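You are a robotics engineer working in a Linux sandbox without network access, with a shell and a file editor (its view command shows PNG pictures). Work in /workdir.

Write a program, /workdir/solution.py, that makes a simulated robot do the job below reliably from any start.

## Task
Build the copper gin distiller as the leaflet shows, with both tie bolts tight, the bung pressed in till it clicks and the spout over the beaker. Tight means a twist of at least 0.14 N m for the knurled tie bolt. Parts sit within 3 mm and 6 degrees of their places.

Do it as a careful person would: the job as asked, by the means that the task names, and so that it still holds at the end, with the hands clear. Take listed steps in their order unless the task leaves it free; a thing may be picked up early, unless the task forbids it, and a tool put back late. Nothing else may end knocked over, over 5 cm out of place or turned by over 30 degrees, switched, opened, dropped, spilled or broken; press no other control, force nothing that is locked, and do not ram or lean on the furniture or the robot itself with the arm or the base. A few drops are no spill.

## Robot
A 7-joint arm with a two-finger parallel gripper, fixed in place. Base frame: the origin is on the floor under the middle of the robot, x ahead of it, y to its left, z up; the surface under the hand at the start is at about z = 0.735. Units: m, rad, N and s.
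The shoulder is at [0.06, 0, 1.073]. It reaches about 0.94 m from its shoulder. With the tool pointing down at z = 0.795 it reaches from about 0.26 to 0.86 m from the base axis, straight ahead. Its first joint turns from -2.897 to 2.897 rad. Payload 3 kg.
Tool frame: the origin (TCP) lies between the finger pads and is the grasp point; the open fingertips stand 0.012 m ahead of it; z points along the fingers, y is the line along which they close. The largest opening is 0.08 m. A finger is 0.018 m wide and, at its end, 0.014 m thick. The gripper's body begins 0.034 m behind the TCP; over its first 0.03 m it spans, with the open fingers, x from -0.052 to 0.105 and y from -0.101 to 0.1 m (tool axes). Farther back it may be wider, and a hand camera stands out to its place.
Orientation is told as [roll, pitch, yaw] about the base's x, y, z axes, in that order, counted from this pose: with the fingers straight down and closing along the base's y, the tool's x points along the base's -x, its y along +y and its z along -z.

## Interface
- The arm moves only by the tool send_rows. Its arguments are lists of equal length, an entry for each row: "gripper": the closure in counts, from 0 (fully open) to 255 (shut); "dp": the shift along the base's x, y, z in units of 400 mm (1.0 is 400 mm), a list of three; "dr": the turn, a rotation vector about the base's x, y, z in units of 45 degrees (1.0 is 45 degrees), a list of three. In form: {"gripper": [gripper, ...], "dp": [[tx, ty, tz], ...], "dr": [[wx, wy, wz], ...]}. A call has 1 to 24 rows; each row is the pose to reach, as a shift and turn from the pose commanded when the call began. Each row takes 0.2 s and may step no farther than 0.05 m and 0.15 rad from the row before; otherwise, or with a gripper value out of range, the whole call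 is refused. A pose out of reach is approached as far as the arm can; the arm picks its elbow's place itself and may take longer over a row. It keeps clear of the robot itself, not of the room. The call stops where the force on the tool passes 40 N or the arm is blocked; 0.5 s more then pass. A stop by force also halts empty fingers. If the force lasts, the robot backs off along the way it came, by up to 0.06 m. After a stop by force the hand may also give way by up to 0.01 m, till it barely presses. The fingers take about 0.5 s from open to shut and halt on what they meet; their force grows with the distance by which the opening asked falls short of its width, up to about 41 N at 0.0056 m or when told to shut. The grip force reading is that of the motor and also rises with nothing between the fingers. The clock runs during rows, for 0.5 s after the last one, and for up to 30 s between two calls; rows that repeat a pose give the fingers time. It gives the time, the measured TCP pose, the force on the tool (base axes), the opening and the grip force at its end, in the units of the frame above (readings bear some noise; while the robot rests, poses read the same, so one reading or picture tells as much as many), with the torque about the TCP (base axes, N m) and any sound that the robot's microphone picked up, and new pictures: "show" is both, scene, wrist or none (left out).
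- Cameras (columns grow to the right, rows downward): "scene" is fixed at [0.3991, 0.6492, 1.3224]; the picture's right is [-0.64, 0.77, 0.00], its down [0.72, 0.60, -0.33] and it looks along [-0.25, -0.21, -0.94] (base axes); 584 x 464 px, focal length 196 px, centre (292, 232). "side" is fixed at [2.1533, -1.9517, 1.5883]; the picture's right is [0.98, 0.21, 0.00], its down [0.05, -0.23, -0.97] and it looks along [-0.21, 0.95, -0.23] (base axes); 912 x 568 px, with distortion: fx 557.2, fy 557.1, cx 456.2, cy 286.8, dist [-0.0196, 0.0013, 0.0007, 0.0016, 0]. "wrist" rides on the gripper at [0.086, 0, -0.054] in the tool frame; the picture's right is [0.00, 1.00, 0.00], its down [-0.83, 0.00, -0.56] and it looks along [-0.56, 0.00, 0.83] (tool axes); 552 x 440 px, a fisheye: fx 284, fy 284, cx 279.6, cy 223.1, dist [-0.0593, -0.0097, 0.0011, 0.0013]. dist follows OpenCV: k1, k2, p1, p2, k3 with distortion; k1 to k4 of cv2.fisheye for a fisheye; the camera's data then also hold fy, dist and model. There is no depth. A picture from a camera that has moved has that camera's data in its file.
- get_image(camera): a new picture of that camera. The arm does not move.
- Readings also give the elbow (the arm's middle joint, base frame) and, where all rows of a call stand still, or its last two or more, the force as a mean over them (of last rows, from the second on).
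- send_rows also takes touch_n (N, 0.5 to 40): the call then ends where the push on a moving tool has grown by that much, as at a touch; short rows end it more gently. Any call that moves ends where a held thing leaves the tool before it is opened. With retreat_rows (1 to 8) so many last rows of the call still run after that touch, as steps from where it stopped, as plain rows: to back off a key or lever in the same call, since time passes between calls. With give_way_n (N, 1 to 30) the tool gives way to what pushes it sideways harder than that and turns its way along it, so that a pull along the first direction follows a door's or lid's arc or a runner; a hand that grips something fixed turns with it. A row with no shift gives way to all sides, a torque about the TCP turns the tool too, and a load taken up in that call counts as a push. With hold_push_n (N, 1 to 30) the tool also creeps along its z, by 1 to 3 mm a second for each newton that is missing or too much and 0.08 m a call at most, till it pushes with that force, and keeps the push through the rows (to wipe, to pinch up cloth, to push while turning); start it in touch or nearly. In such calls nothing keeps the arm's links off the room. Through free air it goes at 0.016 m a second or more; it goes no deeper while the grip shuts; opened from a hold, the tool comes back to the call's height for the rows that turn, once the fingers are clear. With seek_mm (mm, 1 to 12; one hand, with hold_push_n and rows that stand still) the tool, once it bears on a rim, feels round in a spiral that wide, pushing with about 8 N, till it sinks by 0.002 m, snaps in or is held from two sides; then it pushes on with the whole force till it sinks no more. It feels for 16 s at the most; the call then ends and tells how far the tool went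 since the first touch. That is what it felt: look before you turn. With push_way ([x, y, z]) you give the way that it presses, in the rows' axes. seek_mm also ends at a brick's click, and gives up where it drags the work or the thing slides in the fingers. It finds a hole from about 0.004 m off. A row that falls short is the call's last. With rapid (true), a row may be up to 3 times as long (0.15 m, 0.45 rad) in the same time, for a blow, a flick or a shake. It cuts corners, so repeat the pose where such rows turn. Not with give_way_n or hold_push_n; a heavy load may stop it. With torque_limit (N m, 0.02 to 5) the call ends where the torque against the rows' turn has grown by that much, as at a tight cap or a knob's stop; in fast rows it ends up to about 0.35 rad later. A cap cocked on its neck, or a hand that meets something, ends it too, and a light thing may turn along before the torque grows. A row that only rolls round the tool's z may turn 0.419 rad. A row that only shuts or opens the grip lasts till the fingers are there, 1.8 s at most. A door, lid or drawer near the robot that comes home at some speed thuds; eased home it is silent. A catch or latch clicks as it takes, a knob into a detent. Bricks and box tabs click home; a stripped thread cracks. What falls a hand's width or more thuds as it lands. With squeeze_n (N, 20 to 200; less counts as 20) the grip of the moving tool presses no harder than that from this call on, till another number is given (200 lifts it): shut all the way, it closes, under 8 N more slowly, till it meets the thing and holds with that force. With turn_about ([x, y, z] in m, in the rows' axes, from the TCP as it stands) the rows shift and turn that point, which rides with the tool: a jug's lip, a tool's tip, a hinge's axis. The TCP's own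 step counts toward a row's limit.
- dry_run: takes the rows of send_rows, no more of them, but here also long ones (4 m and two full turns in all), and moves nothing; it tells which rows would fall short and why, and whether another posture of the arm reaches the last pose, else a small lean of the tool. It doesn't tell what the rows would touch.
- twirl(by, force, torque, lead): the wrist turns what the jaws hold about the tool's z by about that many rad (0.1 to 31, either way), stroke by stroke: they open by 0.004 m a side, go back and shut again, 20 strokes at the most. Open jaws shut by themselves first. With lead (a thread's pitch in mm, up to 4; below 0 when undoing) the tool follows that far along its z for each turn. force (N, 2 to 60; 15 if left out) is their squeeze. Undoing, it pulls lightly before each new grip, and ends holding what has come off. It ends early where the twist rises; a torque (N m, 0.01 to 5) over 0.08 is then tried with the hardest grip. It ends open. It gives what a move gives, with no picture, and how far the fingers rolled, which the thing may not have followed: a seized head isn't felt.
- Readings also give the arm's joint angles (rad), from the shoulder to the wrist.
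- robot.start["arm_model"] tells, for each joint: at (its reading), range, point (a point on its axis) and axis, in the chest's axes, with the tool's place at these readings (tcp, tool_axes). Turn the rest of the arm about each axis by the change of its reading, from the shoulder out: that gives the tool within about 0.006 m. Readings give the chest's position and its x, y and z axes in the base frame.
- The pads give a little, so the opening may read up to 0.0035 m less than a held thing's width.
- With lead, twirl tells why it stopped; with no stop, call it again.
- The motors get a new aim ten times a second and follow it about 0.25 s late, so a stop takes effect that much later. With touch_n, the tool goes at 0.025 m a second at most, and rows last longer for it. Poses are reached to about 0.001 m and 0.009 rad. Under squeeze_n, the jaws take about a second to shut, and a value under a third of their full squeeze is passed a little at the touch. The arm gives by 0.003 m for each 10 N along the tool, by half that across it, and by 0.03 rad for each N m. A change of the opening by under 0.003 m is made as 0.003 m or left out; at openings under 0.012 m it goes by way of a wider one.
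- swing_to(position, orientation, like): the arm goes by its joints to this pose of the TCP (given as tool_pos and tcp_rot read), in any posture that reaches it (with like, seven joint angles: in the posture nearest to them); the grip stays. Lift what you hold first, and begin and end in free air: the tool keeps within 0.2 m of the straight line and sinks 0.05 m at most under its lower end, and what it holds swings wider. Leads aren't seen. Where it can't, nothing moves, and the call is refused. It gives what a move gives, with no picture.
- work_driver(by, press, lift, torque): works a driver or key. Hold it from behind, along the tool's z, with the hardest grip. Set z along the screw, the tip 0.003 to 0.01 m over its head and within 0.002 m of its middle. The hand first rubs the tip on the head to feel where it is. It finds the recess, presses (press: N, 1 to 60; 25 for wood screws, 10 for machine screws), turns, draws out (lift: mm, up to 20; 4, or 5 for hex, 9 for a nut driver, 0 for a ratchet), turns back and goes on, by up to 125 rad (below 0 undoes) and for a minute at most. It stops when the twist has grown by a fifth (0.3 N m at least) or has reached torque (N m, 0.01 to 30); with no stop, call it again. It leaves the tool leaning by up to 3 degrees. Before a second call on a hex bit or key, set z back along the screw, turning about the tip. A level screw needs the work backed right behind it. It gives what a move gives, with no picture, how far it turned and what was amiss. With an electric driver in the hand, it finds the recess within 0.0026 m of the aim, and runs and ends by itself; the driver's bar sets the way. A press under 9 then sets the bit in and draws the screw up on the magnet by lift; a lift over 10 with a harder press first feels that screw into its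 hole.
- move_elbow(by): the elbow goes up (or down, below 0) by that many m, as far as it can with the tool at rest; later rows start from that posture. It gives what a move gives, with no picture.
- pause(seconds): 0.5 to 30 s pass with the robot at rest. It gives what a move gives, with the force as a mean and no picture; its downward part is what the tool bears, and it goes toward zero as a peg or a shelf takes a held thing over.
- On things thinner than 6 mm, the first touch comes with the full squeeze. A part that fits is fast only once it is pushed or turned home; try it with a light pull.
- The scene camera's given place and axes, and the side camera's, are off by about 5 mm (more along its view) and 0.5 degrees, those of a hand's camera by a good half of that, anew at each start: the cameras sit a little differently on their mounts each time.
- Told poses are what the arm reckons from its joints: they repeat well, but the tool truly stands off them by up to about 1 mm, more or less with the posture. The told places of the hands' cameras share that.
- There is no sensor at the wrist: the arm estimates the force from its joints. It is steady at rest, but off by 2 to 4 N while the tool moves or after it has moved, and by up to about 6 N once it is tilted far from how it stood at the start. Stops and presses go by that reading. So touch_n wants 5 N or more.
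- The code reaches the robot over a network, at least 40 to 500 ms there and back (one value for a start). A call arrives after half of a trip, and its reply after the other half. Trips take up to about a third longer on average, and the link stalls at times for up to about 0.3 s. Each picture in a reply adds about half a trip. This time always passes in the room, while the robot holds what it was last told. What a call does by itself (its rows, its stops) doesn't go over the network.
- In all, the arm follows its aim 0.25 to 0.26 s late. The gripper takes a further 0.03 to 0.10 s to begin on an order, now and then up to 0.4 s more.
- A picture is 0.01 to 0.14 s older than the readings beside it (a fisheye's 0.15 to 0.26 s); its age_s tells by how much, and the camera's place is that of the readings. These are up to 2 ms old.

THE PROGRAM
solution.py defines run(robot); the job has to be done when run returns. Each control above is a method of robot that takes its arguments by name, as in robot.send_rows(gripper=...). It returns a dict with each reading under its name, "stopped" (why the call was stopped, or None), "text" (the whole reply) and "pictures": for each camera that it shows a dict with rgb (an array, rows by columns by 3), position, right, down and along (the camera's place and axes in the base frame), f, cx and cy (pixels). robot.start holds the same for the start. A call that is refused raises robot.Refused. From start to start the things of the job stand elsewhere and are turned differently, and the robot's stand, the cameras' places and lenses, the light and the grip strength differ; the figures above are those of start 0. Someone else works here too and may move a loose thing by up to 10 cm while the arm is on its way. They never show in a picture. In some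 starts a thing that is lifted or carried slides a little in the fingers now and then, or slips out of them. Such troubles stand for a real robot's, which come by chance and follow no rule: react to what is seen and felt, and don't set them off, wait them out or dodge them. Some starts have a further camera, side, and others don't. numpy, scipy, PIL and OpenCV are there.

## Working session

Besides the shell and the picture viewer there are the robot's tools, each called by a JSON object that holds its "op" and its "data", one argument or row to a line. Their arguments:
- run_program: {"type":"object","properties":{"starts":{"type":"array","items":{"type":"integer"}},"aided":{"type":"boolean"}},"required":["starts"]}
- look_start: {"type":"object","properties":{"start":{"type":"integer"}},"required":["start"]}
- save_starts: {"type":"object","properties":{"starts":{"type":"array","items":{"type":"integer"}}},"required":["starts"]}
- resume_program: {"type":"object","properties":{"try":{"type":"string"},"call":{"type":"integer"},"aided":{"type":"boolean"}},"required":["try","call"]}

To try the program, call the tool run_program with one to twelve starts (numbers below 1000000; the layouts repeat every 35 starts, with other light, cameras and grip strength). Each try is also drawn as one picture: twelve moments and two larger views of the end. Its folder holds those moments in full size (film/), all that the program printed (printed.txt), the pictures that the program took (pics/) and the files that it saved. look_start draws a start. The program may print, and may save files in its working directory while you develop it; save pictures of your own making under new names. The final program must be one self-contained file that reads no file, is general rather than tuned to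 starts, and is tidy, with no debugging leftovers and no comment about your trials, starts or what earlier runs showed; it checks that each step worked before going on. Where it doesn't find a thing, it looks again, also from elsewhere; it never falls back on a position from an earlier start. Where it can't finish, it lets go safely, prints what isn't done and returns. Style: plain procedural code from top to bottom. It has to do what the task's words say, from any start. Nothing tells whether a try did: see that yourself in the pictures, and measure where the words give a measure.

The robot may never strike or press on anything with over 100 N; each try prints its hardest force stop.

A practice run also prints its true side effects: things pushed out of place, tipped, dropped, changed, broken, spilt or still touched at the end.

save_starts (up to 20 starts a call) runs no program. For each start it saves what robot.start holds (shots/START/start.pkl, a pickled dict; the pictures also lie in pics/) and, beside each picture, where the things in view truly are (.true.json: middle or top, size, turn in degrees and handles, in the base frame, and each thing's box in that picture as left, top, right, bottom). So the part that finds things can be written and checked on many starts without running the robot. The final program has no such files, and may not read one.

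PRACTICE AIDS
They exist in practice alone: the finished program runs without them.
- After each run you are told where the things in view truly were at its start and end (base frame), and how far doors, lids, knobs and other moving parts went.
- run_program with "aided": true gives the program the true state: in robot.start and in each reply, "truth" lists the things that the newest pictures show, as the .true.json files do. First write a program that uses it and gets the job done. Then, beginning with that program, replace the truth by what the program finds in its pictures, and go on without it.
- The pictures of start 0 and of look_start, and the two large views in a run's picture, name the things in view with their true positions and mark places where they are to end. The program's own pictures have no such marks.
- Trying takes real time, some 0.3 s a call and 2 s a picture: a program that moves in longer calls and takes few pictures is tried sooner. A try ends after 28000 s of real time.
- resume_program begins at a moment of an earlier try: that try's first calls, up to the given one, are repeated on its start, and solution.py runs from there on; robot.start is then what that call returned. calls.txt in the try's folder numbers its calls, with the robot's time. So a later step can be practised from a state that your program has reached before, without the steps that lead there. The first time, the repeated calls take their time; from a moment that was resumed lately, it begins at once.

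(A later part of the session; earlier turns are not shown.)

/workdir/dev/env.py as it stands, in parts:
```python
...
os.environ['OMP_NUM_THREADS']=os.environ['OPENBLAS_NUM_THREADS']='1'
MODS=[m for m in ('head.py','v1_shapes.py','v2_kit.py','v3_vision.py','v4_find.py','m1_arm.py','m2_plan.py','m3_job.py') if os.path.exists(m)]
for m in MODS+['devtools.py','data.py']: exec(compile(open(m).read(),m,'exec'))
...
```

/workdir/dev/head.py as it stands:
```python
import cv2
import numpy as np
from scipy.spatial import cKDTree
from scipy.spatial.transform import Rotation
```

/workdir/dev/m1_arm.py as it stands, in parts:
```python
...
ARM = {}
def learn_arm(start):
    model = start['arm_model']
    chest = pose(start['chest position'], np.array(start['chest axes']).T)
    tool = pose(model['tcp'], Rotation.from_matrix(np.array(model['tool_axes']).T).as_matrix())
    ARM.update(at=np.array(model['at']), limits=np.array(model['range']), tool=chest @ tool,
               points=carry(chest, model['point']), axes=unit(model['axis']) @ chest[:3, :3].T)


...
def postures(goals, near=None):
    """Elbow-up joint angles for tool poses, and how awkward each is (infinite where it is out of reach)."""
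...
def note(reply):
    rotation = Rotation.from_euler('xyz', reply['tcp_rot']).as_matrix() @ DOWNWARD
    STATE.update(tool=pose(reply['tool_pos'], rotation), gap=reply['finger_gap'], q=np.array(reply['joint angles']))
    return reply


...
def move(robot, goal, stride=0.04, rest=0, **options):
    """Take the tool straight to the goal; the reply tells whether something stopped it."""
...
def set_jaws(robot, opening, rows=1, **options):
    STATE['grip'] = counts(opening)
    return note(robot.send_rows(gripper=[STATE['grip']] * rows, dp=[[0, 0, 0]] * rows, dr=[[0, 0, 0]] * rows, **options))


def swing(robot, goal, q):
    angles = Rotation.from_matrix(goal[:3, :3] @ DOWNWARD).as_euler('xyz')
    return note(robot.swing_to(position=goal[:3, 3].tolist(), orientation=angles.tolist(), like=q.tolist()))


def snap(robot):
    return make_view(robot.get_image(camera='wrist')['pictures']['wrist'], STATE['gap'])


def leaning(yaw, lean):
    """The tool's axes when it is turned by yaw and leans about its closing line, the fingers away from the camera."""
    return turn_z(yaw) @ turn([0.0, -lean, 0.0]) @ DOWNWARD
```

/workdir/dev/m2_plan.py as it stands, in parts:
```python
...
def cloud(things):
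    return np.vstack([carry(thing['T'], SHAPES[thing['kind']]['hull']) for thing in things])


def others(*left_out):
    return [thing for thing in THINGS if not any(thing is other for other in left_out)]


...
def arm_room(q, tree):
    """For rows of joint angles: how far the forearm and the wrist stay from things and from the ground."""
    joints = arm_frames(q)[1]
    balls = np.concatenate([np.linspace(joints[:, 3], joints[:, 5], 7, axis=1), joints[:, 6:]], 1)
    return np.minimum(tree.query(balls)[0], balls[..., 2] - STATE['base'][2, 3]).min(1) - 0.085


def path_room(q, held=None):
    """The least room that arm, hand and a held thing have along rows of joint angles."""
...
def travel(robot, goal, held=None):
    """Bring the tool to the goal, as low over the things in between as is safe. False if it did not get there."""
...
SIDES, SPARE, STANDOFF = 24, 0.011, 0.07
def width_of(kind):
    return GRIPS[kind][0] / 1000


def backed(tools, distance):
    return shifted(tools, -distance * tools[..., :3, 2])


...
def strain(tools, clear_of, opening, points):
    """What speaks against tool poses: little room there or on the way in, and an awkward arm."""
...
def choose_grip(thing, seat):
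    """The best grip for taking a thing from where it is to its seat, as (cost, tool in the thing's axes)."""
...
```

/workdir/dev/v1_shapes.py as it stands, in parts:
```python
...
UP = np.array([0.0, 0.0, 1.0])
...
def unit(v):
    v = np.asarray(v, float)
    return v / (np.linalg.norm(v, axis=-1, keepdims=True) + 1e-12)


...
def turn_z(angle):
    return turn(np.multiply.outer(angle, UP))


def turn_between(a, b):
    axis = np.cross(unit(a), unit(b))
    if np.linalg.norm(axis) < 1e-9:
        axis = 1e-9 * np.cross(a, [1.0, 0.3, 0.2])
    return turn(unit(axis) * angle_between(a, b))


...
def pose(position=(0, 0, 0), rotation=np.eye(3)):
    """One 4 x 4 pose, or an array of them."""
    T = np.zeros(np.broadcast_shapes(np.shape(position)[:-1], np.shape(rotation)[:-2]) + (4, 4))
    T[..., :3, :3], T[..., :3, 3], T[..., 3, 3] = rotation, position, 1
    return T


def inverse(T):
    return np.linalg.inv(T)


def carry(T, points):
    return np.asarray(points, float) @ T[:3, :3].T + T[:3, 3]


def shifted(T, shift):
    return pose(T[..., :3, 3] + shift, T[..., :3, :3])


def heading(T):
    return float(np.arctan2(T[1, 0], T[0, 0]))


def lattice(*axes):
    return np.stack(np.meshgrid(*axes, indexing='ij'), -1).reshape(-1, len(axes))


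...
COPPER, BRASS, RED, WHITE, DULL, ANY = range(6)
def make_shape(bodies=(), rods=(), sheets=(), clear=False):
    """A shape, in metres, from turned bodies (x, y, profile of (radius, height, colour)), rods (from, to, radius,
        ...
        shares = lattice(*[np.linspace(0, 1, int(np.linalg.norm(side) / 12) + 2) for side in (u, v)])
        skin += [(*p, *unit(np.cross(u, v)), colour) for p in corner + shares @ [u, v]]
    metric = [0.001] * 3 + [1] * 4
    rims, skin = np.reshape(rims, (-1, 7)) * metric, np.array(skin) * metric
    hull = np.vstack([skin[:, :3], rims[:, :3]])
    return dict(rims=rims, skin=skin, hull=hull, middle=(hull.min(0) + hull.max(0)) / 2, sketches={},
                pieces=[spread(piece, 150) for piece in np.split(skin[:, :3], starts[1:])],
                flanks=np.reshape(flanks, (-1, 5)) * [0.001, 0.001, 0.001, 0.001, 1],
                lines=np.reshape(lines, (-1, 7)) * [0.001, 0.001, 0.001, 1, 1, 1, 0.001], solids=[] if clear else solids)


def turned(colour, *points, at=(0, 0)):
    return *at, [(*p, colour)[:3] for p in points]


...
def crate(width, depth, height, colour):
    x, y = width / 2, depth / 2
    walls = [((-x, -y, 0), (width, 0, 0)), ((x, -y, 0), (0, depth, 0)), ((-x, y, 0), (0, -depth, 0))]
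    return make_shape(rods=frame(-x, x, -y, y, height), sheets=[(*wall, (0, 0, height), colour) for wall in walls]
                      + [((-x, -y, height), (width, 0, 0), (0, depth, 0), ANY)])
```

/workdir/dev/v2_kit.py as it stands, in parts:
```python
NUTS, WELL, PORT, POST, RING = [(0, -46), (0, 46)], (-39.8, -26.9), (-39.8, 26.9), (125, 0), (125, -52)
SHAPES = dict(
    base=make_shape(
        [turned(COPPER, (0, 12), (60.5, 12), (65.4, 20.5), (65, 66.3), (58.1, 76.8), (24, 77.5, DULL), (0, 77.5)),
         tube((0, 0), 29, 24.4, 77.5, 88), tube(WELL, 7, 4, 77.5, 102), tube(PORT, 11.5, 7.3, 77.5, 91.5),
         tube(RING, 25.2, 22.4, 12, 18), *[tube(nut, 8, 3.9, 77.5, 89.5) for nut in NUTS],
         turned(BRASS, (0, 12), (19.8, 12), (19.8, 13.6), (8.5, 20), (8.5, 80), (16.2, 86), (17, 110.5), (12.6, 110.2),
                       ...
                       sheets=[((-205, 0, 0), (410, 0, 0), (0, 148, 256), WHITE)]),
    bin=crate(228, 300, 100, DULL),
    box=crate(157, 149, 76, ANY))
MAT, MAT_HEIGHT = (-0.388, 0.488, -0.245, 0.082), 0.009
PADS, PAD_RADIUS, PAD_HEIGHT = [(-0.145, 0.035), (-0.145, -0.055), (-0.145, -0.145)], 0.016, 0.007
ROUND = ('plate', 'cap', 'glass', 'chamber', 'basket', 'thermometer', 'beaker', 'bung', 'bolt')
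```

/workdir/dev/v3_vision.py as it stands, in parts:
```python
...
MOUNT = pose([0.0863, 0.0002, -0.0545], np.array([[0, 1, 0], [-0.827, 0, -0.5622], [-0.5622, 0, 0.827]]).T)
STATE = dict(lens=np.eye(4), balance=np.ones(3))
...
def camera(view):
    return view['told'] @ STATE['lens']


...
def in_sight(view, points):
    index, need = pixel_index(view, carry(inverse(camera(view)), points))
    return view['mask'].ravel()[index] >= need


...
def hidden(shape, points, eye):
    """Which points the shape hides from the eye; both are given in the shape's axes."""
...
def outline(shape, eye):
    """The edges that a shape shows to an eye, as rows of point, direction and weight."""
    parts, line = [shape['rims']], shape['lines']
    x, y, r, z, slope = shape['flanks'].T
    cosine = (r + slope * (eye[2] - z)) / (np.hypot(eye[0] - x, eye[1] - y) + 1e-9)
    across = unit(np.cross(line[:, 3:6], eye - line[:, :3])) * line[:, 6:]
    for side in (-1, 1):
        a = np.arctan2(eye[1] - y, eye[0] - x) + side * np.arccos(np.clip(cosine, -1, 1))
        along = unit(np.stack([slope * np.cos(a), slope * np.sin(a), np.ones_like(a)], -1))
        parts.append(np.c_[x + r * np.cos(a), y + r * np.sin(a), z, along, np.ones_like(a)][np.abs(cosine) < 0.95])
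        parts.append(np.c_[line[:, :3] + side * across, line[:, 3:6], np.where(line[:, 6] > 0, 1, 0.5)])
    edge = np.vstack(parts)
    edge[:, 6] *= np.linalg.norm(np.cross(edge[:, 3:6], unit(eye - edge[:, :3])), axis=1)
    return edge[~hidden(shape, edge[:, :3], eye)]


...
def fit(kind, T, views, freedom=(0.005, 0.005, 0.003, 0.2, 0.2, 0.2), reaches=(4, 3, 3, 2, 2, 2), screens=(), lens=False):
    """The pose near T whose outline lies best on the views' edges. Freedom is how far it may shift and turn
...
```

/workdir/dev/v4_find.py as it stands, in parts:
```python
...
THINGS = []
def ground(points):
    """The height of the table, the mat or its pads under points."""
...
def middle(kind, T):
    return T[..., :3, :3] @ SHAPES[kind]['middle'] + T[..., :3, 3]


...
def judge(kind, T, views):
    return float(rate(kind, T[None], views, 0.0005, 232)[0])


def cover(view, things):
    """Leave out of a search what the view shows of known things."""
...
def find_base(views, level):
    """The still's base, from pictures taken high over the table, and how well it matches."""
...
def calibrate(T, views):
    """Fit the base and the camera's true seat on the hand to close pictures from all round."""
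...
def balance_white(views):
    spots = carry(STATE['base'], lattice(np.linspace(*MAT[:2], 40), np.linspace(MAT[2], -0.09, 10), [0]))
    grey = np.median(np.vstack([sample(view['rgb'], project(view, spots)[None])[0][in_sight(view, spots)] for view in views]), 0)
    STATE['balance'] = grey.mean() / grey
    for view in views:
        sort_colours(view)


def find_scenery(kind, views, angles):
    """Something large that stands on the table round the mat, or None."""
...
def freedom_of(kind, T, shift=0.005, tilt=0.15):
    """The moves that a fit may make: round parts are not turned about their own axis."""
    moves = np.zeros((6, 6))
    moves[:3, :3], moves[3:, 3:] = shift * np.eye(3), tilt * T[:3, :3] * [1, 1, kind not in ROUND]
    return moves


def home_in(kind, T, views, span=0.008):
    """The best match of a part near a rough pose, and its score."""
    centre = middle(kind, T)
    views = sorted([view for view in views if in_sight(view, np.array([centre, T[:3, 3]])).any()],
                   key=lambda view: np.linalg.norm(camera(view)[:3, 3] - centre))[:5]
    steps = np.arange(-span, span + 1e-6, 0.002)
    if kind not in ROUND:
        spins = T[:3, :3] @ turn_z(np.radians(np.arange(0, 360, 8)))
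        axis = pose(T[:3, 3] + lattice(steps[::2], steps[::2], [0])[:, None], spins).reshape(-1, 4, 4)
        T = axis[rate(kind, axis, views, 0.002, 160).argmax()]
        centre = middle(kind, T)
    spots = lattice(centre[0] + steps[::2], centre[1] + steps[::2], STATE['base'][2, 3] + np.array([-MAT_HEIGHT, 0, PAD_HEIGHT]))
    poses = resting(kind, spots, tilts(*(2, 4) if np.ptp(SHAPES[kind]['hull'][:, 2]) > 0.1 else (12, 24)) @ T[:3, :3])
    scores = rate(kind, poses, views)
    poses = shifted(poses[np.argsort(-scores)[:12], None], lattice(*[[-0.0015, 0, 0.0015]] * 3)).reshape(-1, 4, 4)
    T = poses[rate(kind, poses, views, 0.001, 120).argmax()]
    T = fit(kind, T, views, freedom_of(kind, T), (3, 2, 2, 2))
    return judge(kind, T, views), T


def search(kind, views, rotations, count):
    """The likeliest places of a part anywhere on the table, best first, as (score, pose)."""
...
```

```bash
cd /workdir/dev; python - <<'E'
import re
s=open('v4_find.py').read().replace("STATE['base']","STATE['mat']"); open('v4_find.py','w').write(s)
s=open('m2_plan.py').read().replace("STATE['base']","STATE['mat']"); open('m2_plan.py','w').write(s)
s=open('v1_shapes.py').read()
s=s.replace("solids=[] if clear else solids)","solids=solids, clear=clear)")
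open('v1_shapes.py','w').write(s)
s=open('v3_vision.py').read()
s=s.replace("    return edge[~hidden(shape, edge[:, :3], eye)]","    return edge if shape['clear'] else edge[~hidden(shape, edge[:, :3], eye)]")
open('v3_vision.py','w').write(s)
s=open('v2_kit.py').read()
s=s.replace("    bin=crate(","    unseen=make_shape(sheets=[((-500, -285, 175), (1070, 0, 0), (0, 480, 0), ANY)]),\n    bin=crate(")
open('v2_kit.py','w').write(s)
E
cat > m3_look.py <<'E'


# ---------------------------------------------------------------- looking round

KIT = dict(condenser=(1, 0.3), pipe=(1, 0.3), bolt=(2, 0.28), head=(1, 0.28), chamber=(1, 0.36), plate=(3, 0.3),
           glass=(3, 0.22), bung=(1, 0.3), cap=(3, 0.22), thermometer=(1, 0.33), basket=(1, 0.38), beaker=(1, 0.26))


def add(kind, T, **notes):
    THINGS.append(dict(kind=kind, T=T, **notes))
    return THINGS[-1]


def look_from(robot, goals, dislike=0):
    """A picture from the handiest of some tool poses, as a list of one view or none."""
    q, cost = postures(goals)
    cost = cost + dislike + 0.1 * np.abs(q - STATE['q']).max(1)
    roomy = (k for k in np.argsort(cost) if np.isfinite(cost[k]) and path_room(q[k:k + 1]) > 0.027)
    for _, k in zip(range(3), roomy):
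        if travel(robot, goals[k]):
            return [snap(robot)]
    return []


def look_at(robot, point, distance, yaw, lean):
    """A picture with the point near its middle, taken about so far off and with the tool about so turned."""
    ways = lattice([0, 0.03, 0.06, 0.1, 0.15], np.arange(-3, 3.1, 0.5), [0, -0.2, 0.2, -0.4, 0.4])
    R = np.array([leaning(yaw + a, lean + b) for _, a, b in ways])
    eyes = point - (distance + ways[:, :1]) * (R @ MOUNT[:3, :3] @ unit([0, -0.15, 1]))
    return look_from(robot, pose(eyes - R @ MOUNT[:3, 3], R), ways ** 2 @ [150, 2, 6])


def bearing_of(point):
    return np.arctan2(point[1], point[0] - ARM['points'][0, 0])


def sweep(robot, flip=0):
    """Pictures along the whole mat, by turns from its front and from its back."""
    views, ways = [], lattice([0, 0.04, 0.08], np.arange(-0.6, 0.61, 0.2), np.arange(-0.8, 0.1, 0.1))
    R = np.array([leaning(heading(STATE['mat']) + np.pi / 2 + a, lean) for _, a, lean in ways])
    for k in range(8):
        y, lean = ((-0.23, -0.2), (-0.05, -0.45))[(k + flip) % 2]
        eyes = carry(STATE['mat'], [0.48 - 0.12 * k, y, 0.33]) + ways[:, :1] * UP
        views += look_from(robot, pose(eyes - R @ MOUNT[:3, 3], R), (ways - [0, 0, lean]) ** 2 @ [150, 1, 6])
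    return views


def survey(robot):
    """Find the base, calibrate the hand camera on it, and find the scenery and the parts. Gives the base, or None."""
    move(robot, pose([*STATE['tool'][:2, 3], 1.13], STATE['tool'][:3, :3]))
    views = []
    for radius in (0.42, 0.52):
        for a in np.array([0.95, 0, -0.95]) * np.copysign(1, STATE['q'][0]):
            goal = pose(ARM['points'][0] * [1, 1, 0] + [radius * np.cos(a), radius * np.sin(a), 1.13], leaning(a, -0.15))
            swing(robot, goal, postures(goal[None])[0][0])
            views.append(snap(robot))
        score, STATE['mat'] = find_base(views, TABLE + MAT_HEIGHT)
        if score > 0.15:
            break
    else:
        return None
    base, leaflet = add('base', STATE['mat']), add('leaflet', find_scenery('leaflet', views, np.arange(-0.5, 0.51, 0.08))[1])
    unseen = add('unseen', STATE['mat'])
    centre, close = carry(base['T'], [0.03, 0, 0.08]), []
    for yaw, lean in ((3.0, -0.25), (1.5, 0), (0, -0.5), (0, 0.15), (-1.5, -0.3)):
        close += look_at(robot, centre, 0.22, bearing_of(centre) + yaw, lean)
    STATE['mat'] = unseen['T'] = calibrate(base['T'], close)
    close += sweep(robot)
    STATE['mat'] = base['T'] = fit('base', STATE['mat'], views + close, (0.01, 0.01, 0.01, 0, 0, 0.05), (3, 3) + (2,) * 8, lens=True)
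    balance_white(views + close)
    leaflet['T'] = fit('leaflet', leaflet['T'], views + close, (0.01, 0.01, 0, 0, 0, 0.1), (8, 6, 4, 3, 2))
    THINGS[:] = others(unseen)
    add('holders', STATE['mat'])
    for kind in ('bin', 'box'):
        score, T = find_scenery(kind, views + close, [0])
        if score > 0.26:
            add(kind, T)
    take_stock(close)
    return base


def missing():
    return [kind for kind, (count, _) in KIT.items() for _ in range(count - sum(thing['kind'] == kind for thing in THINGS))]


def stand_up(kind, T, views):
    """A part that seems to stand upright on level ground does so exactly."""
    foot = ground(carry(T, SHAPES[kind]['hull'][SHAPES[kind]['hull'][:, 2] < 0.002]))
    if kind == 'bolt' or T[2, 2] < np.cos(0.12) or np.ptp(foot) > 0 or abs(T[2, 3] - foot[0]) > 0.003:
        return T
    centre, R = middle(kind, T), turn_between(T[:3, 2], UP) @ T[:3, :3]
    T = pose([*(centre - R @ SHAPES[kind]['middle'])[:2], foot[0]], R)
    return fit(kind, T, views, (0.003, 0.003, 0.0007, 0, 0, 0.05 * (kind not in ROUND)), (2, 2, 2))


def take_stock(views):
    """Add to the known things the missing parts that the views show."""
    for kind in dict.fromkeys(missing()):
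        for view in views:
            cover(view, [thing for thing in THINGS if thing['kind'] != 'holders'])
        spins = np.radians(np.arange(0, 360, 45) if kind in ('head', 'condenser') else [0])
        found = []
        for score, T in search(kind, views, STATE['mat'][:3, :3] @ turn_z(spins), KIT[kind][0] + 3):
            centre = middle(kind, T)
            if score > KIT[kind][1] and kind in missing() and all(np.linalg.norm(centre - other) > 0.018 for other in found):
                found.append(centre)
                add(kind, stand_up(kind, T, nearest(views, centre)), views=nearest(views, centre), score=score)


def confirm(thing, view):
    """Whether a loose part is still where it was; if so, the view sharpens its pose."""
    kind = thing['kind']
    T = fit(kind, thing['T'], [view], freedom_of(kind, thing['T'], 0.002, 0.06), (6, 4, 3, 2, 2))
    thing['score'] = judge(kind, T, [view])
    if thing['score'] < 0.7 * KIT[kind][1] or np.linalg.norm(middle(kind, T) - middle(kind, thing['T'])) > 0.005:
        return False
    thing['views'] = [view] + thing['views'][:3]
    T = fit(kind, T, thing['views'], freedom_of(kind, T), (3, 2, 2, 2))
    thing['T'] = stand_up(kind, T, thing['views'])
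    return True


def look_again(robot, lost):
    """Forget where a part was, and look for it round that place."""
    THINGS[:] = others(lost)
    centre, views = middle(lost['kind'], lost['T']), []
    centre[2] = STATE['mat'][2, 3]
    for yaw, lean in ((0, -0.4), (1.2, -0.1), (-1.2, -0.1)):
        views += look_at(robot, centre, 0.3, bearing_of(centre) + yaw, lean)
        if len(views) > 1:
            take_stock(views)
        if not missing():
            return
E
cat > m4_job.py <<'E'


# ---------------------------------------------------------------- taking and placing

SQUEEZE = 30


def centred(kind, hold):
    """A part's pose in the tool's axes once the pads have closed on it."""
    point, line = ([0, 0, 0.0515], hold[:3, 0]) if kind == 'pipe' else (inverse(hold)[:3, 3] * UP, hold[:3, 2])
    R = turn_between(line, line * [1, 0, 1]) @ hold[:3, :3]
    return pose(carry(hold, point) * [1, 0, 1] - R @ point, R)


def holds(kind):
    return abs(STATE['gap'] - width_of(kind) + 0.0005) < 0.0035


def take(robot, thing, grip):
    """Pick a part up; False if it is no longer there or the fingers missed it."""
    kind = thing['kind']
    set_jaws(robot, width_of(kind) + SPARE)
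    if not travel(robot, backed(thing['T'] @ grip, STANDOFF)) or not confirm(thing, snap(robot)):
        return False
    move(robot, backed(thing['T'] @ grip, 0.03), 0.02)
    blocked = move(robot, thing['T'] @ grip, 0.005, 1, touch_n=8)['stopped']
    if not blocked and confirm(thing, snap(robot)):
        if np.linalg.norm((thing['T'] @ grip - STATE['tool'])[:3, 3]) > 0.0008:
            move(robot, thing['T'] @ grip, 0.002, 1)
        hold = centred(kind, inverse(STATE['tool']) @ thing['T'])
        set_jaws(robot, 0, 2, squeeze_n=SQUEEZE)
        way = UP if kind in ('bolt', 'pipe') else -STATE['tool'][:3, 2]
        if holds(kind) and not move(robot, shifted(STATE['tool'], (0.06 if kind == 'bolt' else 0.025) * way), 0.008)['stopped']:
            thing['hold'] = hold
            return True
        set_jaws(robot, width_of(kind) + SPARE)
    move(robot, backed(STATE['tool'], STANDOFF), 0.02)
    return False


def gauge_hold(thing, view):
    """Measure how the part sits in the fingers."""
    kind, tool = thing['kind'], STATE['tool']
    T = tool @ thing['hold']
    lever = middle(kind, T) - tool[:3, 3]
    moves = np.block([[tool[:3, :3], np.cross(tool[:3, :3].T, lever).T], [np.zeros((3, 3)), tool[:3, :3]]])
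    spin = np.r_[np.cross(T[:3, 2], middle(kind, T) - T[:3, 3]), T[:3, 2]] * 0.03 * (kind in ('head', 'condenser'))
    firm = np.c_[moves * [0.0005, 0.0004, 0.0005, 0.05 if kind == 'pipe' else 0.008, 0.015, 0.005], spin]
    T = fit(kind, T, [view], firm, (4, 3, 2, 2, 2))
    thing.update(T=T, hold=inverse(tool) @ T, score=judge(kind, T, [view]))


def built():
    return [thing for thing in THINGS if thing['kind'] == 'base' or thing.get('placed')]


def gauge_still(view, supports, held=None):
    """Measure, from the arm's present posture, where the still is and where the parts are that take the next one."""
    def screens(thing):
        return [(other['kind'], other['T']) for other in built() + [held] if other and other is not thing]
    base = built()[0]
    change = fit('base', base['T'], [view], (0.001, 0.001, 0.0007, 0, 0, 0.001), (3, 2, 2), screens(base)) @ inverse(base['T'])
    for thing in built():
        thing['T'] = change @ thing['T']
    for thing in supports:
        if thing is not base:
            thing['T'] = fit(thing['kind'], thing['T'], [view], (0.0006, 0.0006, 0.0002, 0, 0, 0), (3, 2, 2), screens(thing))


def seat_of(step):
    """Where a step's part belongs, going by the latest pose of what takes it."""
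    base, support = built()[0]['T'], step['on'][0]['T']
    place = support[:3, 3] + base[:3, :3] @ step['at'] / 1000
    if step['kind'] in ('plate', 'glass', 'chamber', 'head'):
        inward = (base[:3, 3] - place) * [1, 1, 0]
        place += inward * min(0.5, 0.0003 / (np.linalg.norm(inward) + 1e-9))
    return pose(place, base[:3, :3] @ turn_z(step.get('spin', 0)))


def put(robot, thing, step):
    kind, depth = thing['kind'], step['depth'] / 1000
    spins = np.arange(0, 2 * np.pi, np.pi / 18 if kind in ROUND else 2 * np.pi if kind == 'condenser' else np.pi)
    step['spin'] = 0
    tools = seat_of(step) @ pose(rotation=turn_z(spins)) @ inverse(thing['hold'])
    cost = strain(tools, np.tile((depth + 0.025) * UP, (len(tools), 1)), width_of(kind) + 0.008, cloud(others(thing)))
    cost += 0.05 * np.abs(postures(tools)[0] - STATE['q']).max(1)
    step['spin'] = spins[cost.argmin()]

    def tool_at(height):
        return shifted(seat_of(step), height * UP) @ inverse(thing['hold'])
    if not travel(robot, tool_at(depth + 0.025), thing):
        return False
    for height in (0.005, 0.002):
        view = snap(robot)
        gauge_hold(thing, view)
        gauge_still(view, step['on'], thing)
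        move(robot, tool_at(depth + height), 0.005, 1)
    for dx, dy in [(0, 0), (1, 0), (-1, 0), (0, 1), (0, -1), (1, 1), (-1, -1), (1, -1), (-1, 1)]:
        aside = np.array([dx, dy, 0]) * 0.0009
        if dx or dy:
            move(robot, shifted(tool_at(depth + 0.002), aside), 0.002, 1)
        move(robot, shifted(tool_at(-0.0015 if kind != 'basket' else 0), aside), 0.0015, touch_n=6)
        short = (STATE['tool'] @ thing['hold'] - seat_of(step))[2, 3]
        report(kind, 'short', short)
        if short < min(0.5 * depth, 0.005):
            break
    else:
        return False
    if kind == 'bung':
        move(robot, tool_at(-0.01), 0.001, touch_n=30)
    thing.update(T=STATE['tool'] @ thing['hold'], placed=True)
    thing['T'] = pose([*thing['T'][:2, 3], seat_of(step)[2, 3] - 0.014 * (kind == 'basket')], seat_of(step)[:3, :3])
    set_jaws(robot, width_of(kind) + 0.008)
    move(robot, shifted(STATE['tool'], 0.04 * UP), 0.01, 1)
    view = snap(robot)
    gauge_still(view, [thing])
    report(kind, 'placed', judge(kind, thing['T'], [view]), thing)
    return True


def do_step(robot, kind, on, at, depth):
    step = dict(kind=kind, on=on, at=np.array(at, float), depth=depth)
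    for _ in range(4):
        options = [(choose_grip(thing, seat_of(step)), thing) for thing in THINGS if thing['kind'] == kind and not thing.get('placed')]
        (cost, grip), thing = min(options, key=lambda option: option[0][0])
        if take(robot, thing, grip):
            if put(robot, thing, step):
                return thing
            raise RuntimeError('put ' + kind)
        look_again(robot, thing)
    raise RuntimeError('take ' + kind)


def run(robot):
    learn_arm(robot.start)
    note(robot.start)
    STATE['grip'] = 0
    base = survey(robot)
    report('survey', missing())
    do_step(robot, 'beaker', [base], (*RING, 12), 6)
    do_step(robot, 'thermometer', [base], (*WELL, 77), 25)
    do_step(robot, 'bung', [base], (*PORT, 79.5), 12)
    top = base
    for _ in range(3):
        plate = do_step(robot, 'plate', [top], (0, 0, 84 if top is base else 24), 4)
        do_step(robot, 'cap', [plate], (0, 0, 13.3), 10.3)
        top = do_step(robot, 'glass', [plate], (0, 0, 9), 4.3)
    chamber = do_step(robot, 'chamber', [top], (0, 0, 24), 4)
    do_step(robot, 'basket', [chamber], (0, 0, 22.5), 17.5)
    head = do_step(robot, 'head', [chamber], (0, 0, 36), 4)
E
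python - <<'E'
s=open('v4_find.py').read()
s=s.replace('''def home_in(kind''','''def nearest(views, point):
    return sorted([view for view in views if in_sight(view, point[None])[0]],
                  key=lambda view: np.linalg.norm(camera(view)[:3, 3] - point))[:5]


def home_in(kind''')
a=s.index("    views = sorted([view for view in views if in_sight(view, np.array([centre"); b=s.index("    steps = np.arange(-span")
s=s[:a]+"    views = nearest(views, centre)\n"+s[b:]
open('v4_find.py','w').write(s)
s=open('v2_kit.py').read()
s=s.replace("MAT, MAT_HEIGHT = (-0.388, 0.488, -0.245, 0.082), 0.009","TABLE, MAT, MAT_HEIGHT = 0.735, (-0.388, 0.488, -0.245, 0.082), 0.009")
open('v2_kit.py','w').write(s)
s=open('env.py').read().replace("'m3_job.py'","'m3_look.py','m4_job.py'"); open('env.py','w').write(s)
E
cat > dbg.py <<'E'


import pickle as _pk, time as _tm, traceback as _tb, sys as _sys
_LOG=open('log.txt','w'); _REC=[]; _N=[0,0.0]; _TR={}
def _say(*a): print(f'[{_N[0]} {_N[1]:.0f}s]',*a,file=_LOG,flush=True)
def _mm(v): return np.round(np.asarray(v)*1000,1).tolist()
def _slim(): return [{k:v for k,v in t.items() if k!='views'} for t in THINGS]
def _inbase(T):
    E=inverse(built()[0]['T'])@T
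    return f"{_mm(E[:3,3])} tilt {np.degrees(np.arccos(min(1,E[2,2]))):.1f}"
def report(*a):
    _say('REPORT',*[_inbase(x['T']) if isinstance(x,dict) else round(x,4) if isinstance(x,float) else x for x in a])
class _Robot:
    def __init__(s,r): s.r=r; s.start=r.start; s.Refused=r.Refused
    def __getattr__(s,name):
        def call(**k):
            try: r=getattr(s.r,name)(**k)
            except s.r.Refused as e: _say(name,'REFUSED',e); raise
            _N[0]+=1; _N[1]=r.get('t',_N[1])
            if 'truth' in r: _TR[_N[0]]=r['truth']
            opts={a:b for a,b in k.items() if a not in('gripper','dp','dr','position','orientation','like','camera')}
            if name!='get_image' and (opts or r.get('stopped') or 'reach' in r['text'] or r.get('sound')):
                extra={a:b for a,b in r.items() if a not in ('t','tool_pos','tcp_rot','ft_force','torque','finger_gap','finger_force','joint angles','elbow','text','pictures','truth','chest position','chest axes','mean force') and b is not None}
                _say('  ',name,opts,'F',np.round(r['ft_force'],1).tolist(),'M',np.round(r['torque'],2).tolist(),'gap',r['finger_gap'],extra,'|',r['text'].split('\n')[0][:200] if _sys._getframe(1).f_code.co_name!='set_jaws' else '')
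            return r
        return call
def _wrap(name,after):
    f=globals()[name]
    def g(*a,**k):
        t0=_tm.process_time(); pre=_slim(); r=f(*a,**k); after(a,r,pre,_tm.process_time()-t0); return r
    globals()[name]=g
def _rec(tag,view): _REC.append(dict(tag=tag,call=view.get('call'),gap=view['gap'],things=_slim(),lens=STATE['lens'],balance=STATE['balance'],mat=STATE['mat'],tool=STATE['tool']))
def _old(pre,thing): return pre[[t is thing for t in THINGS].index(True)]
_wrap('snap',lambda a,r,pre,dt:r.update(call=_N[0]))
_wrap('confirm',lambda a,r,pre,dt:(_say('confirm',a[0]['kind'],r,round(a[0]['score'],2),'d',_mm(middle(a[0]['kind'],a[0]['T'])-middle(a[0]['kind'],_old(pre,a[0])['T'])),_inbase(a[0]['T'])),_rec('confirm '+a[0]['kind'],a[1])))
def _gh(a,r,pre,dt):
    o=_old(pre,a[0])['hold']; n=a[0]['hold']; k=a[0]['kind']
    _say('hold',k,round(a[0]['score'],2),'d',_mm(middle(k,n)-middle(k,o)),'rot',np.degrees(Rotation.from_matrix(n[:3,:3]@o[:3,:3].T).as_rotvec()).round(1).tolist())
_wrap('gauge_hold',_gh)
_wrap('gauge_still',lambda a,r,pre,dt:(_say('still d',_mm(THINGS[0]['T'][:3,3]-pre[0]['T'][:3,3]),*[t['kind']+' '+_inbase(t['T']) for t in a[1] if t['kind']!='base']),_rec('still',a[0])))
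_wrap('take_stock',lambda a,r,pre,dt:_say('stock',f'{dt:.0f}s',*[f"{t['kind']} {t['score']:.2f} {_inbase(t['T'])};" for t in THINGS[len(pre):]],'MISSING',missing()))
_wrap('choose_grip',lambda a,r,pre,dt:_say('grip',a[0]['kind'],f'{r[0]:.1f} lean {np.degrees(np.arcsin(-r[1][2,0])):.0f} {dt:.1f}s'))
_wrap('travel',lambda a,r,pre,dt:(not r or dt>3) and _say('travel',r,f'{dt:.1f}s'))
def _ck(a,r,pre,dt):
    _REC.append(dict(tag='state',call=_N[0],things=_slim(),state=dict(STATE),arm=ARM)); _say('DONE',a[1])
_wrap('do_step',_ck)
_wrap('survey',lambda a,r,pre,dt:_ck((0,'survey'),r,pre,dt))
_run=run
def run(robot):
    try: _run(_Robot(robot))
    except Exception: _say(_tb.format_exc()); print(_tb.format_exc()[-300:])
    _say('END cpu',_tm.process_time())
    _pk.dump(dict(rec=_REC,truth=_TR),open('rec.pkl','wb'))
E
cat > build.py <<'E'
import sys
MODS=['head.py','v1_shapes.py','v2_kit.py','v3_vision.py','v4_find.py','m1_arm.py','m2_plan.py','m3_look.py','m4_job.py']
text=''
for m in MODS+sys.argv[1:]: text+=('\n\n' if text else '')+open(m).read().strip('\n')+'\n'
open('../solution.py','w').write(text); compile(text,'s','exec'); print(len(text.splitlines()),'lines')
E
python build.py dbg.py
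```

```text
1150 lines
```

{"op": "run_program", "data": {
  "starts": [0,3],
  "aided": true
}}

```text
start 0: the program ran to its end; ended at 155 s after 76 calls; force stops 0; side effects: gin receiver is still touched; picture: runs/009_start0/film.png
truly, at the start (base frame, m): bubble plate middle [0.243, 0.597, 0.762], turned -120.0 degrees; bubble cap middle [0.036, 0.699, 0.752], turned 97.0 degrees; sight glass middle [0.017, 0.484, 0.758], turned 54.0 degrees; bubble plate middle [-0.064, 0.542, 0.756], turned 139.0 degrees; bubble cap middle [0.073, 0.767, 0.747], turned 97.0 degrees; sight glass middle [0.171, 0.704, 0.758], turned -53.0 degrees; bubble plate middle [0.071, 0.381, 0.753], turned -17.0 degrees; bubble cap middle [0.08, 0.525, 0.752], turned -45.0 degrees; sight glass middle [0.023, 0.582, 0.758], turned -45.0 degrees; botanical chamber middle [0.521, 0.307, 0.764], turned 53.0 degrees; botanical basket middle [0.25, 0.255, 0.757], turned -133.0 degrees; distiller head middle [0.575, 0.242, 0.766], turned -45.0 degrees; condenser middle [0.716, 0.073, 0.822], turned -38.0 degrees; swan neck pipe middle [0.469, 0.165, 0.773], turned -45.0 degrees; dial thermometer middle [0.508, 0.052, 0.762], turned 135.0 degrees; receiving beaker middle [0.314, 0.293, 0.771], turned -44.0 degrees
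truly, at the end (base frame, m): bubble plate middle [0.243, 0.597, 0.762], turned -120.0 degrees; bubble cap middle [0.036, 0.699, 0.752], turned 97.0 degrees; sight glass middle [0.017, 0.484, 0.758], turned 54.0 degrees; bubble plate middle [-0.064, 0.542, 0.756], turned 139.0 degrees; bubble cap middle [0.073, 0.767, 0.747], turned 97.0 degrees; sight glass middle [0.171, 0.704, 0.758], turned -53.0 degrees; bubble plate middle [0.071, 0.381, 0.753], turned -17.0 degrees; bubble cap middle [0.08, 0.525, 0.752], turned -45.0 degrees; sight glass middle [0.023, 0.582, 0.758], turned -45.0 degrees; botanical chamber middle [0.521, 0.307, 0.764], turned 53.0 degrees; botanical basket middle [0.25, 0.255, 0.757], turned -133.0 degrees; distiller head middle [0.575, 0.242, 0.766], turned -45.0 degrees; condenser middle [0.716, 0.073, 0.822], turned -38.0 degrees; swan neck pipe middle [0.469, 0.165, 0.773], turned -45.0 degrees; dial thermometer middle [0.508, 0.052, 0.762], turned 135.0 degrees; receiving beaker middle [0.329, 0.235, 0.824], turned -43.0 degrees
: r=getattr(s.r,name)(**k)
           ~~~~~~~~~~~~~~~~~^^^^^
           ~~~~~~~~~~~~^^
Refused: it found no way there; nothing moved

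start 3: the program ran to its end; ended at 320 s after 182 calls; force stops 5, the hardest at 58 N; side effects: wash basket tipped; gin plate2 on the floor; wash basket on the floor; wash basket was pushed out of place; gin bung is still touched; gin bolt0 is still touched; picture: runs/009_start3/film.png
truly, at the start (base frame, m): bubble plate middle [0.608, 0.385, 0.763], turned -90.0 degrees; bubble cap middle [0.521, 0.457, 0.752], turned -35.0 degrees; sight glass middle [0.556, 0.638, 0.756], turned -122.0 degrees; bubble plate middle [0.518, 0.385, 0.763], turned -90.0 degrees; bubble cap middle [0.591, 0.566, 0.752], turned -149.0 degrees; sight glass middle [0.52, 0.525, 0.758], turned -176.0 degrees; bubble plate middle [0.318, 0.526, 0.753], turned 37.0 degrees; bubble cap middle [0.428, 0.465, 0.752], turned -90.0 degrees; sight glass middle [0.428, 0.545, 0.758], turned -90.0 degrees; botanical chamber middle [0.69, -0.029, 0.755], turned 97.0 degrees; botanical basket middle [0.424, 0.209, 0.757], turned -10.0 degrees; distiller head middle [0.554, -0.153, 0.766], turned -169.0 degrees; condenser middle [0.43, -0.228, 0.831], turned -150.0 degrees; swan neck pipe middle [0.448, -0.065, 0.773], turned -90.0 degrees; dial thermometer middle [0.568, -0.304, 0.753], turned 60.0 degrees; receiving beaker middle [0.44, 0.041, 0.771], turned -84.0 degrees
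truly, at the end (base frame, m): bubble plate middle [0.563, 0.731, 0.761], turned -84.0 degrees; bubble cap middle [0.462, 0.811, 0.752], turned -28.0 degrees; sight glass middle [0.467, 0.982, 0.758], turned -120.0 degrees; bubble plate middle [0.469, 0.734, 0.763], turned -83.0 degrees; bubble cap middle [0.519, 0.928, 0.752], turned -142.0 degrees; sight glass middle [0.453, 0.88, 0.758], turned -169.0 degrees; bubble plate middle [0.278, 0.431, 0.012], turned -133.0 degrees; bubble cap middle [0.369, 0.808, 0.752], turned -83.0 degrees; sight glass middle [0.359, 0.888, 0.758], turned -83.0 degrees; botanical chamber middle [0.734, -0.011, 0.755], turned 31.0 degrees; botanical basket middle [0.398, 0.547, 0.757], turned -3.0 degrees; distiller head middle [0.57, 0.213, 0.766], turned -161.0 degrees; condenser middle [0.443, -0.17, 0.751], turned -1.0 degrees; swan neck pipe middle [0.455, 0.286, 0.773], turned -83.0 degrees; dial thermometer middle [0.551, 0.3, 0.759], turned 171.0 degrees; receiving beaker middle [0.505, 0.472, 0.785], turned 34.0 degrees
^^^^
  File "solution.py", line 1127, in g
    t0=_tm.process_time(); pre=_slim(); r=f(*a,**k); after(a,r,pre,_tm.process_time()-t0); return r
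                                          ~^^^^^^^^
  File "solution.py", line 1076, in do_step
    raise RuntimeError('put ' + kind)
RuntimeError: put bung
```

```bash
cd /workdir/runs; cut -c1-420 009_start0/log.txt | head -40; echo; cut -c1-330 009_start3/log.txt | head -70
```

```text
[47 80s] stock 41s condenser 0.46 [542.6, -3.5, -8.8] tilt 0.0; pipe 0.48 [305.2, -125.0, -0.5] tilt 0.0; head 0.45 [324.7, 5.1, 0.1] tilt 0.0; chamber 0.57 [240.8, 13.2, 0.0] tilt 0.0; plate 0.56 [-129.1, -249.3, -1.9] tilt 21.1; plate 0.54 [-157.0, 22.8, 7.7] tilt 19.0; plate 0.50 [-337.8, -234.8, -1.0] tilt 0.5; glass 0.53 [-304.8, -144.7, 0.5] tilt 0.0; glass 0.51 [-239.6, -218.9, 0.7] tilt 1.4; glass 0.50 [-286.
[47 80s] DONE survey
[47 80s] REPORT survey ['bolt', 'bolt']
[47 80s] grip beaker 1.2 lean -30 0.6s
[51 116s] confirm beaker True 0.54 d [-0.4, -0.3, -0.6] [105.0, -144.7, -0.1] tilt 0.0
[53 120s]    send_rows {'touch_n': 8} F [-1.0, -0.6, 2.2] M [0.24, -0.12, -0.22] gap 0.0529 {"joints allow a turn about the tool's z of": [2.618, -3.316]} | t: 120.3
[54 120s] confirm beaker False 0.03 d [0.0, 0.0, 0.0] [105.0, -144.7, -0.1] tilt 0.0
[61 131s] stock 1s beaker 0.62 [153.5, -186.3, -0.0] tilt 0.0; MISSING ['bolt', 'bolt']
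[64 138s] stock 1s MISSING ['bolt', 'bolt']
[64 138s] grip beaker 1.0 lean -30 0.6s
[68 145s] confirm beaker True 0.56 d [-0.5, 0.6, -0.3] [152.7, -186.3, -0.4] tilt 0.0
[70 149s]    send_rows {'touch_n': 8} F [0.1, 0.4, 0.6] M [-0.24, 0.08, -0.16] gap 0.0529 {"joints allow a turn about the tool's z of": [2.094, -4.538]} | t: 148.6
[71 149s] confirm beaker True 0.52 d [0.1, 0.0, 0.4] [152.7, -186.2, 0.0] tilt 0.0
[73 152s]    send_rows {'squeeze_n': 30} F [0.9, 0.9, 1.0] M [-0.19, 0.15, -0.18] gap 0.0394 {"joints allow a turn about the tool's z of": [2.094, -4.538]} | 
[75 155s] swing_to REFUSED it found no way there; nothing moved
[75 155s] Traceback (most recent call last):
  File "solution.py", line 1147, in run
    try: _run(_Robot(robot))
         ~~~~^^^^^^^^^^^^^^^
  File "solution.py", line 1087, in run
    do_step(robot, 'beaker', [base], (*RING, 12), 6)
    ~~~~~~~^^^^^^^^^^^^^^^^^^^^^^^^^^^^^^^^^^^^^^^^^
  File "solution.py", line 1127, in g
    t0=_tm.process_time(); pre=_slim(); r=f(*a,**k); after(a,r,pre,_tm.process_time()-t0); return r
                                          ~^^^^^^^^
  File "solution.py", line 1074, in do_step
    if put(robot, thing, step):
       ~~~^^^^^^^^^^^^^^^^^^^^
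  File "solution.py", line 1038, in put
    if not travel(robot, tool_at(depth + 0.025), thing):
           ~~~~~~^^^^^^^^^^^^^^^^^^^^^^^^^^^^^^^^^^^^^^
  File "solution.py", line 1127, in g
    t0=_tm.process_time(); pre=_slim(); r=f(*a,**k); after(a,r,pre,_tm.process_time()-t0); return r
                                          ~^^^^^^^^
  File "solution.py", line 750, in travel
    if swing(robot, T, angles)['stopped']:
       ~~~~~^^^^^^^^^^^^^^^^^^
  File "solution.py", line 638, in swing
    return note(robot.swing_to(position=goal[:3, 3].tolist(), orientation=angles.tolist(), like=q.tolist()))
                ~~~~~~~~~~~~~~^^^^^^^^^^^^^^^^^^^^^^^^^^^^^^^^^^^^^^^^^^^^^^^^^^^^^^^^^^^^^^^^^^^^^^^^^^^^^

[46 72s] stock 42s condenser 0.47 [478.4, -136.9, 0.1] tilt 0.3; pipe 0.49 [305.1, -125.0, -0.2] tilt 0.0; head 0.43 [393.0, -19.0, -0.1] tilt 0.0; chamber 0.61 [268.8, 116.8, -8.9] tilt 0.0; plate 0.62 [-144.8, -54.9, 6.8] tilt 0.5; plate 0.58 [-145.0, 35.2, 6.3] tilt 0.1; plate 0.55 [-285.8, -251.1, -2.2] tilt 19.2; glass 0.57
[46 72s] DONE survey
[46 72s] REPORT survey ['bolt', 'bolt']
[46 72s] grip beaker 1.2 lean -30 0.4s
[50 108s] confirm beaker True 0.54 d [0.1, 0.0, -0.1] [198.9, -133.1, 0.4] tilt 0.0
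[52 112s]    send_rows {'touch_n': 8} F [1.1, 1.1, 0.7] M [-0.13, 0.16, -0.16] gap 0.0528 {"joints allow a turn about the tool's z of": [2.618, -3.316]} | t: 112.1
[53 112s] confirm beaker True 0.57 d [-0.0, 0.2, 0.0] [198.7, -133.1, 0.4] tilt 0.0
[55 115s]    send_rows {'squeeze_n': 30} F [1.0, 1.7, 1.1] M [-0.18, 0.16, -0.19] gap 0.0409 {"joints allow a turn about the tool's z of": [2.618, -3.316]} | 
[60 124s] hold beaker 0.55 d [-0.2, 0.1, 0.1] rot [0.0, -0.1, 0.0]
[60 124s] still d [-0.2, -0.0, -0.3]
[62 126s] hold beaker 0.57 d [-0.2, -0.3, -0.1] rot [0.2, -0.1, 0.0]
[62 126s] still d [-0.2, 0.2, 0.0]
[64 130s]    send_rows {'touch_n': 6} F [-0.9, 0.7, 1.8] M [-0.02, 0.0, -0.04] gap 0.0409 {'stopped': "stopped in row 7: the force on the tool changed by as much as was asked; the commanded pose now lies on the row's line, as far along as the tool got", "joints allow a turn about the tool's z of": [4.014, -3.491], 'stopped in ro
[64 130s] REPORT beaker short 0.0018
[67 133s] still d [0.2, -0.1, -0.2] beaker [124.9, -52.3, 12.0] tilt 0.0
[67 133s] REPORT beaker placed 0.5561 [124.9, -52.3, 12.0] tilt 0.0
[67 133s] DONE beaker
[67 133s] grip thermometer 0.1 lean 10 0.7s
[70 138s]    swing_to {} F [-2.7, 4.9, 4.3] M [-0.19, -0.07, -0.26] gap 0.0367 {'stopped': 'the force on the tool passed its limit at 52 N (the readings are from after the stop); the commanded pose is now the measured one', 'stops so far': '1, the hardest at 52 N'} | t: 138.3
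[70 138s] travel False 0.3s
[76 148s] stock 1s thermometer 0.81 [541.2, -0.4, -8.3] tilt 8.1; MISSING ['bolt', 'bolt']
[79 155s] stock 1s MISSING ['bolt', 'bolt']
[79 155s] grip thermometer 0.1 lean 10 0.7s
[83 166s] confirm thermometer True 0.38 d [-0.0, -0.2, -0.5] [541.3, -0.4, -8.8] tilt 8.1
[85 170s]    send_rows {'touch_n': 8} F [1.7, 0.3, 0.4] M [0.02, 0.15, 0.2] gap 0.0409 {"joints allow a turn about the tool's z of": [5.934, -1.047], 'stops so far': '1, the hardest at 52 N'} | t: 169.8
[86 170s] confirm thermometer False 0.17 d [0.0, 0.0, 0.0] [541.3, -0.4, -8.8] tilt 8.1
[88 175s]    swing_to {} F [2.5, 2.2, 0.2] M [-0.2, 0.3, 0.08] gap 0.0409 {'stopped': 'the force on the tool passed its limit at 40 N (the readings are from after the stop); the commanded pose is now the measured one', 'stops so far': '2, the hardest at 52 N'} | t: 174.6
[88 175s] travel False 0.2s
[89 177s]    swing_to {} F [1.9, 2.4, 1.0] M [-0.29, 0.18, 0.1] gap 0.0409 {'stopped': 'the force on the tool passed its limit at 58 N (the readings are from after the stop); the commanded pose is now the measured one', 'stops so far': '3, the hardest at 58 N'} | t: 176.7
[89 177s] travel False 0.3s
[90 179s]    swing_to {} F [3.1, 1.6, 0.5] M [-0.23, 0.22, 0.03] gap 0.0409 {'stopped': 'the force on the tool passed its limit at 44 N (the readings are from after the stop); the commanded pose is now the measured one', 'stops so far': '4, the hardest at 58 N'} | t: 178.8
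[90 179s] travel False 0.3s
[96 188s] stock 1s thermometer 0.65 [544.6, 2.2, -8.5] tilt 11.4; MISSING ['bolt', 'bolt']
[96 188s] grip thermometer 0.2 lean -20 0.6s
[100 194s] confirm thermometer True 0.49 d [-0.2, 1.2, 0.3] [541.9, 1.5, -8.3] tilt 10.1
[102 198s]    send_rows {'touch_n': 8} F [0.7, 2.5, 1.3] M [-0.23, 0.08, 0.07] gap 0.0409 {"joints allow a turn about the tool's z of": [2.443, -4.363], 'stops so far': '4, the hardest at 58 N'} | t: 197.7
[103 198s] confirm thermometer True 0.33 d [-0.2, -0.1, -0.3] [541.9, 1.4, -8.5] tilt 10.3
[105 200s]    send_rows {'squeeze_n': 30} F [1.1, 2.2, 0.4] M [-0.27, 0.0, 0.22] gap 0.0294 {"joints allow a turn about the tool's z of": [2.443, -4.363], 'stops so far': '4, the hardest at 58 N'} | 
[110 208s] hold thermometer 0.24 d [0.0, -0.0, 0.0] rot [0.0, -0.0, 0.0]
[110 208s] still d [0.0, -0.0, 0.1]
[112 210s] hold thermometer 0.23 d [0.1, -0.2, 0.1] rot [0.1, 0.0, 0.0]
[112 210s] still d [-0.2, 0.2, -0.1]
[114 216s]    send_rows {'touch_n': 6} F [1.5, 0.6, 0.5] M [-0.09, 0.02, -0.03] gap 0.029 {"joints allow a turn about the tool's z of": [2.618, -4.363], 'stops so far': '4, the hardest at 58 N'} | t: 216.0
[114 216s] REPORT thermometer short -0.0015
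[117 219s] still d [-0.0, 0.0, 0.1] thermometer [-40.3, -26.3, 77.0] tilt 0.0
[117 219s] REPORT thermometer placed 0.0 [-40.3, -26.3, 77.0] tilt 0.0
[117 219s] DONE thermometer
[117 219s] grip bung 0.9 lean -10 0.4s
[122 225s] confirm bung False 0.0 d [0.0, 0.0, 0.0] [-102.7, -225.4, 0.2] tilt 0.0
[128 233s] stock 1s bung 0.45 [-384.9, -255.7, 8.1] tilt 13.0; MISSING ['bolt', 'bolt']
[131 240s] stock 1s MISSING ['bolt', 'bolt']
[131 240s] grip bung 0.9 lean -10 0.4s
[135 247s] confirm bung True 0.33 d [-0.0, 0.5, -0.5] [-385.6, -255.0, 7.7] tilt 14.8
[137 251s]    send_rows {'touch_n': 8} F [0.8, 1.1, -0.2] M [-0.04, -0.14, 0.02] gap 0.0343 {"joints allow a turn about the tool's z of": [2.967, -3.84], 'stops so far': '4, the hardest at 58 N'} | t: 250.6
[138 251s] confirm bung False 0.05 d [0.0, 0.0, 0.0] [-385.6, -255.0, 7.7] tilt 14.8
[145 260s] stock 1s bung 0.67 [-401.7, -256.4, -7.7] tilt 13.5; MISSING ['bolt', 'bolt']
[148 267s] stock 0s MISSING ['bolt', 'bolt']
[148 267s] grip bung 0.9 lean -10 0.3s
[152 274s] confirm bung True 0.47 d [-0.1, 0.4, 0.0] [-402.2, -256.3, -7.7] tilt 13.7
[154 277s]    send_rows {'touch_n': 8} F [0.8, 0.3, 2.7] M [-0.04, 0.0, 0.03] gap 0.0343 {"joints allow a turn about the tool's z of": [2.967, -3.84], 'stops so far': '4, the hardest at 58 N'} | t: 277.3
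[155 277s] confirm bung True 0.39 d [0.3, 0.3, -0.6] [-402.9, -255.8, -8.2] tilt 15.8
[157 280s]    send_rows {'squeeze_n': 30} F [0.4, 1.7, 1.1] M [-0.18, -0.03, 0.09] gap 0.0217 {"joints allow a turn about the tool's z of": [2.967, -3.84], 'stops so far': '4, the hardest at 58 N'} | 
[162 286s] hold bung 0.16 d [0.2, 0.1, 0.2] rot [-0.0, 0.1, -0.0]
[162 286s] still d [0.1, -0.1, 0.0]
[164 288s] hold bung 0.15 d [0.1, -0.0, 0.1] rot [0.0, 0.0, 0.0]
[164 288s] still d [0.1, 0.1, -0.0]
[166 292s]    send_rows {'touch_n': 6} F [0.6, 2.0, 4.4] M [-0.31, -0.12, -0.01] gap 0.0217 {'stopped': 'stopped in row 3: the force on the tool passed its limit at 41 N (the readings are from after the stop); the commanded pose is now the measured one', "joints allow a turn about the tool's z of": [2.618, -4.189], 'stops so far
[166 292s] REPORT bung short 0.025
[168 295s]    send_rows {'touch_n': 6} F [1.7, 2.0, 2.5] M [-0.21, 0.08, -0.07] gap 0.0217 {'stopped': "stopped in row 3: the force on the tool changed by as much as was asked; the commanded pose now lies on the row's line, as far along as the tool got", "joints allow a turn about the tool's z of": [2.618, -4.189], 'stops so far
[168 295s] REPORT bung short 0.0243
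```

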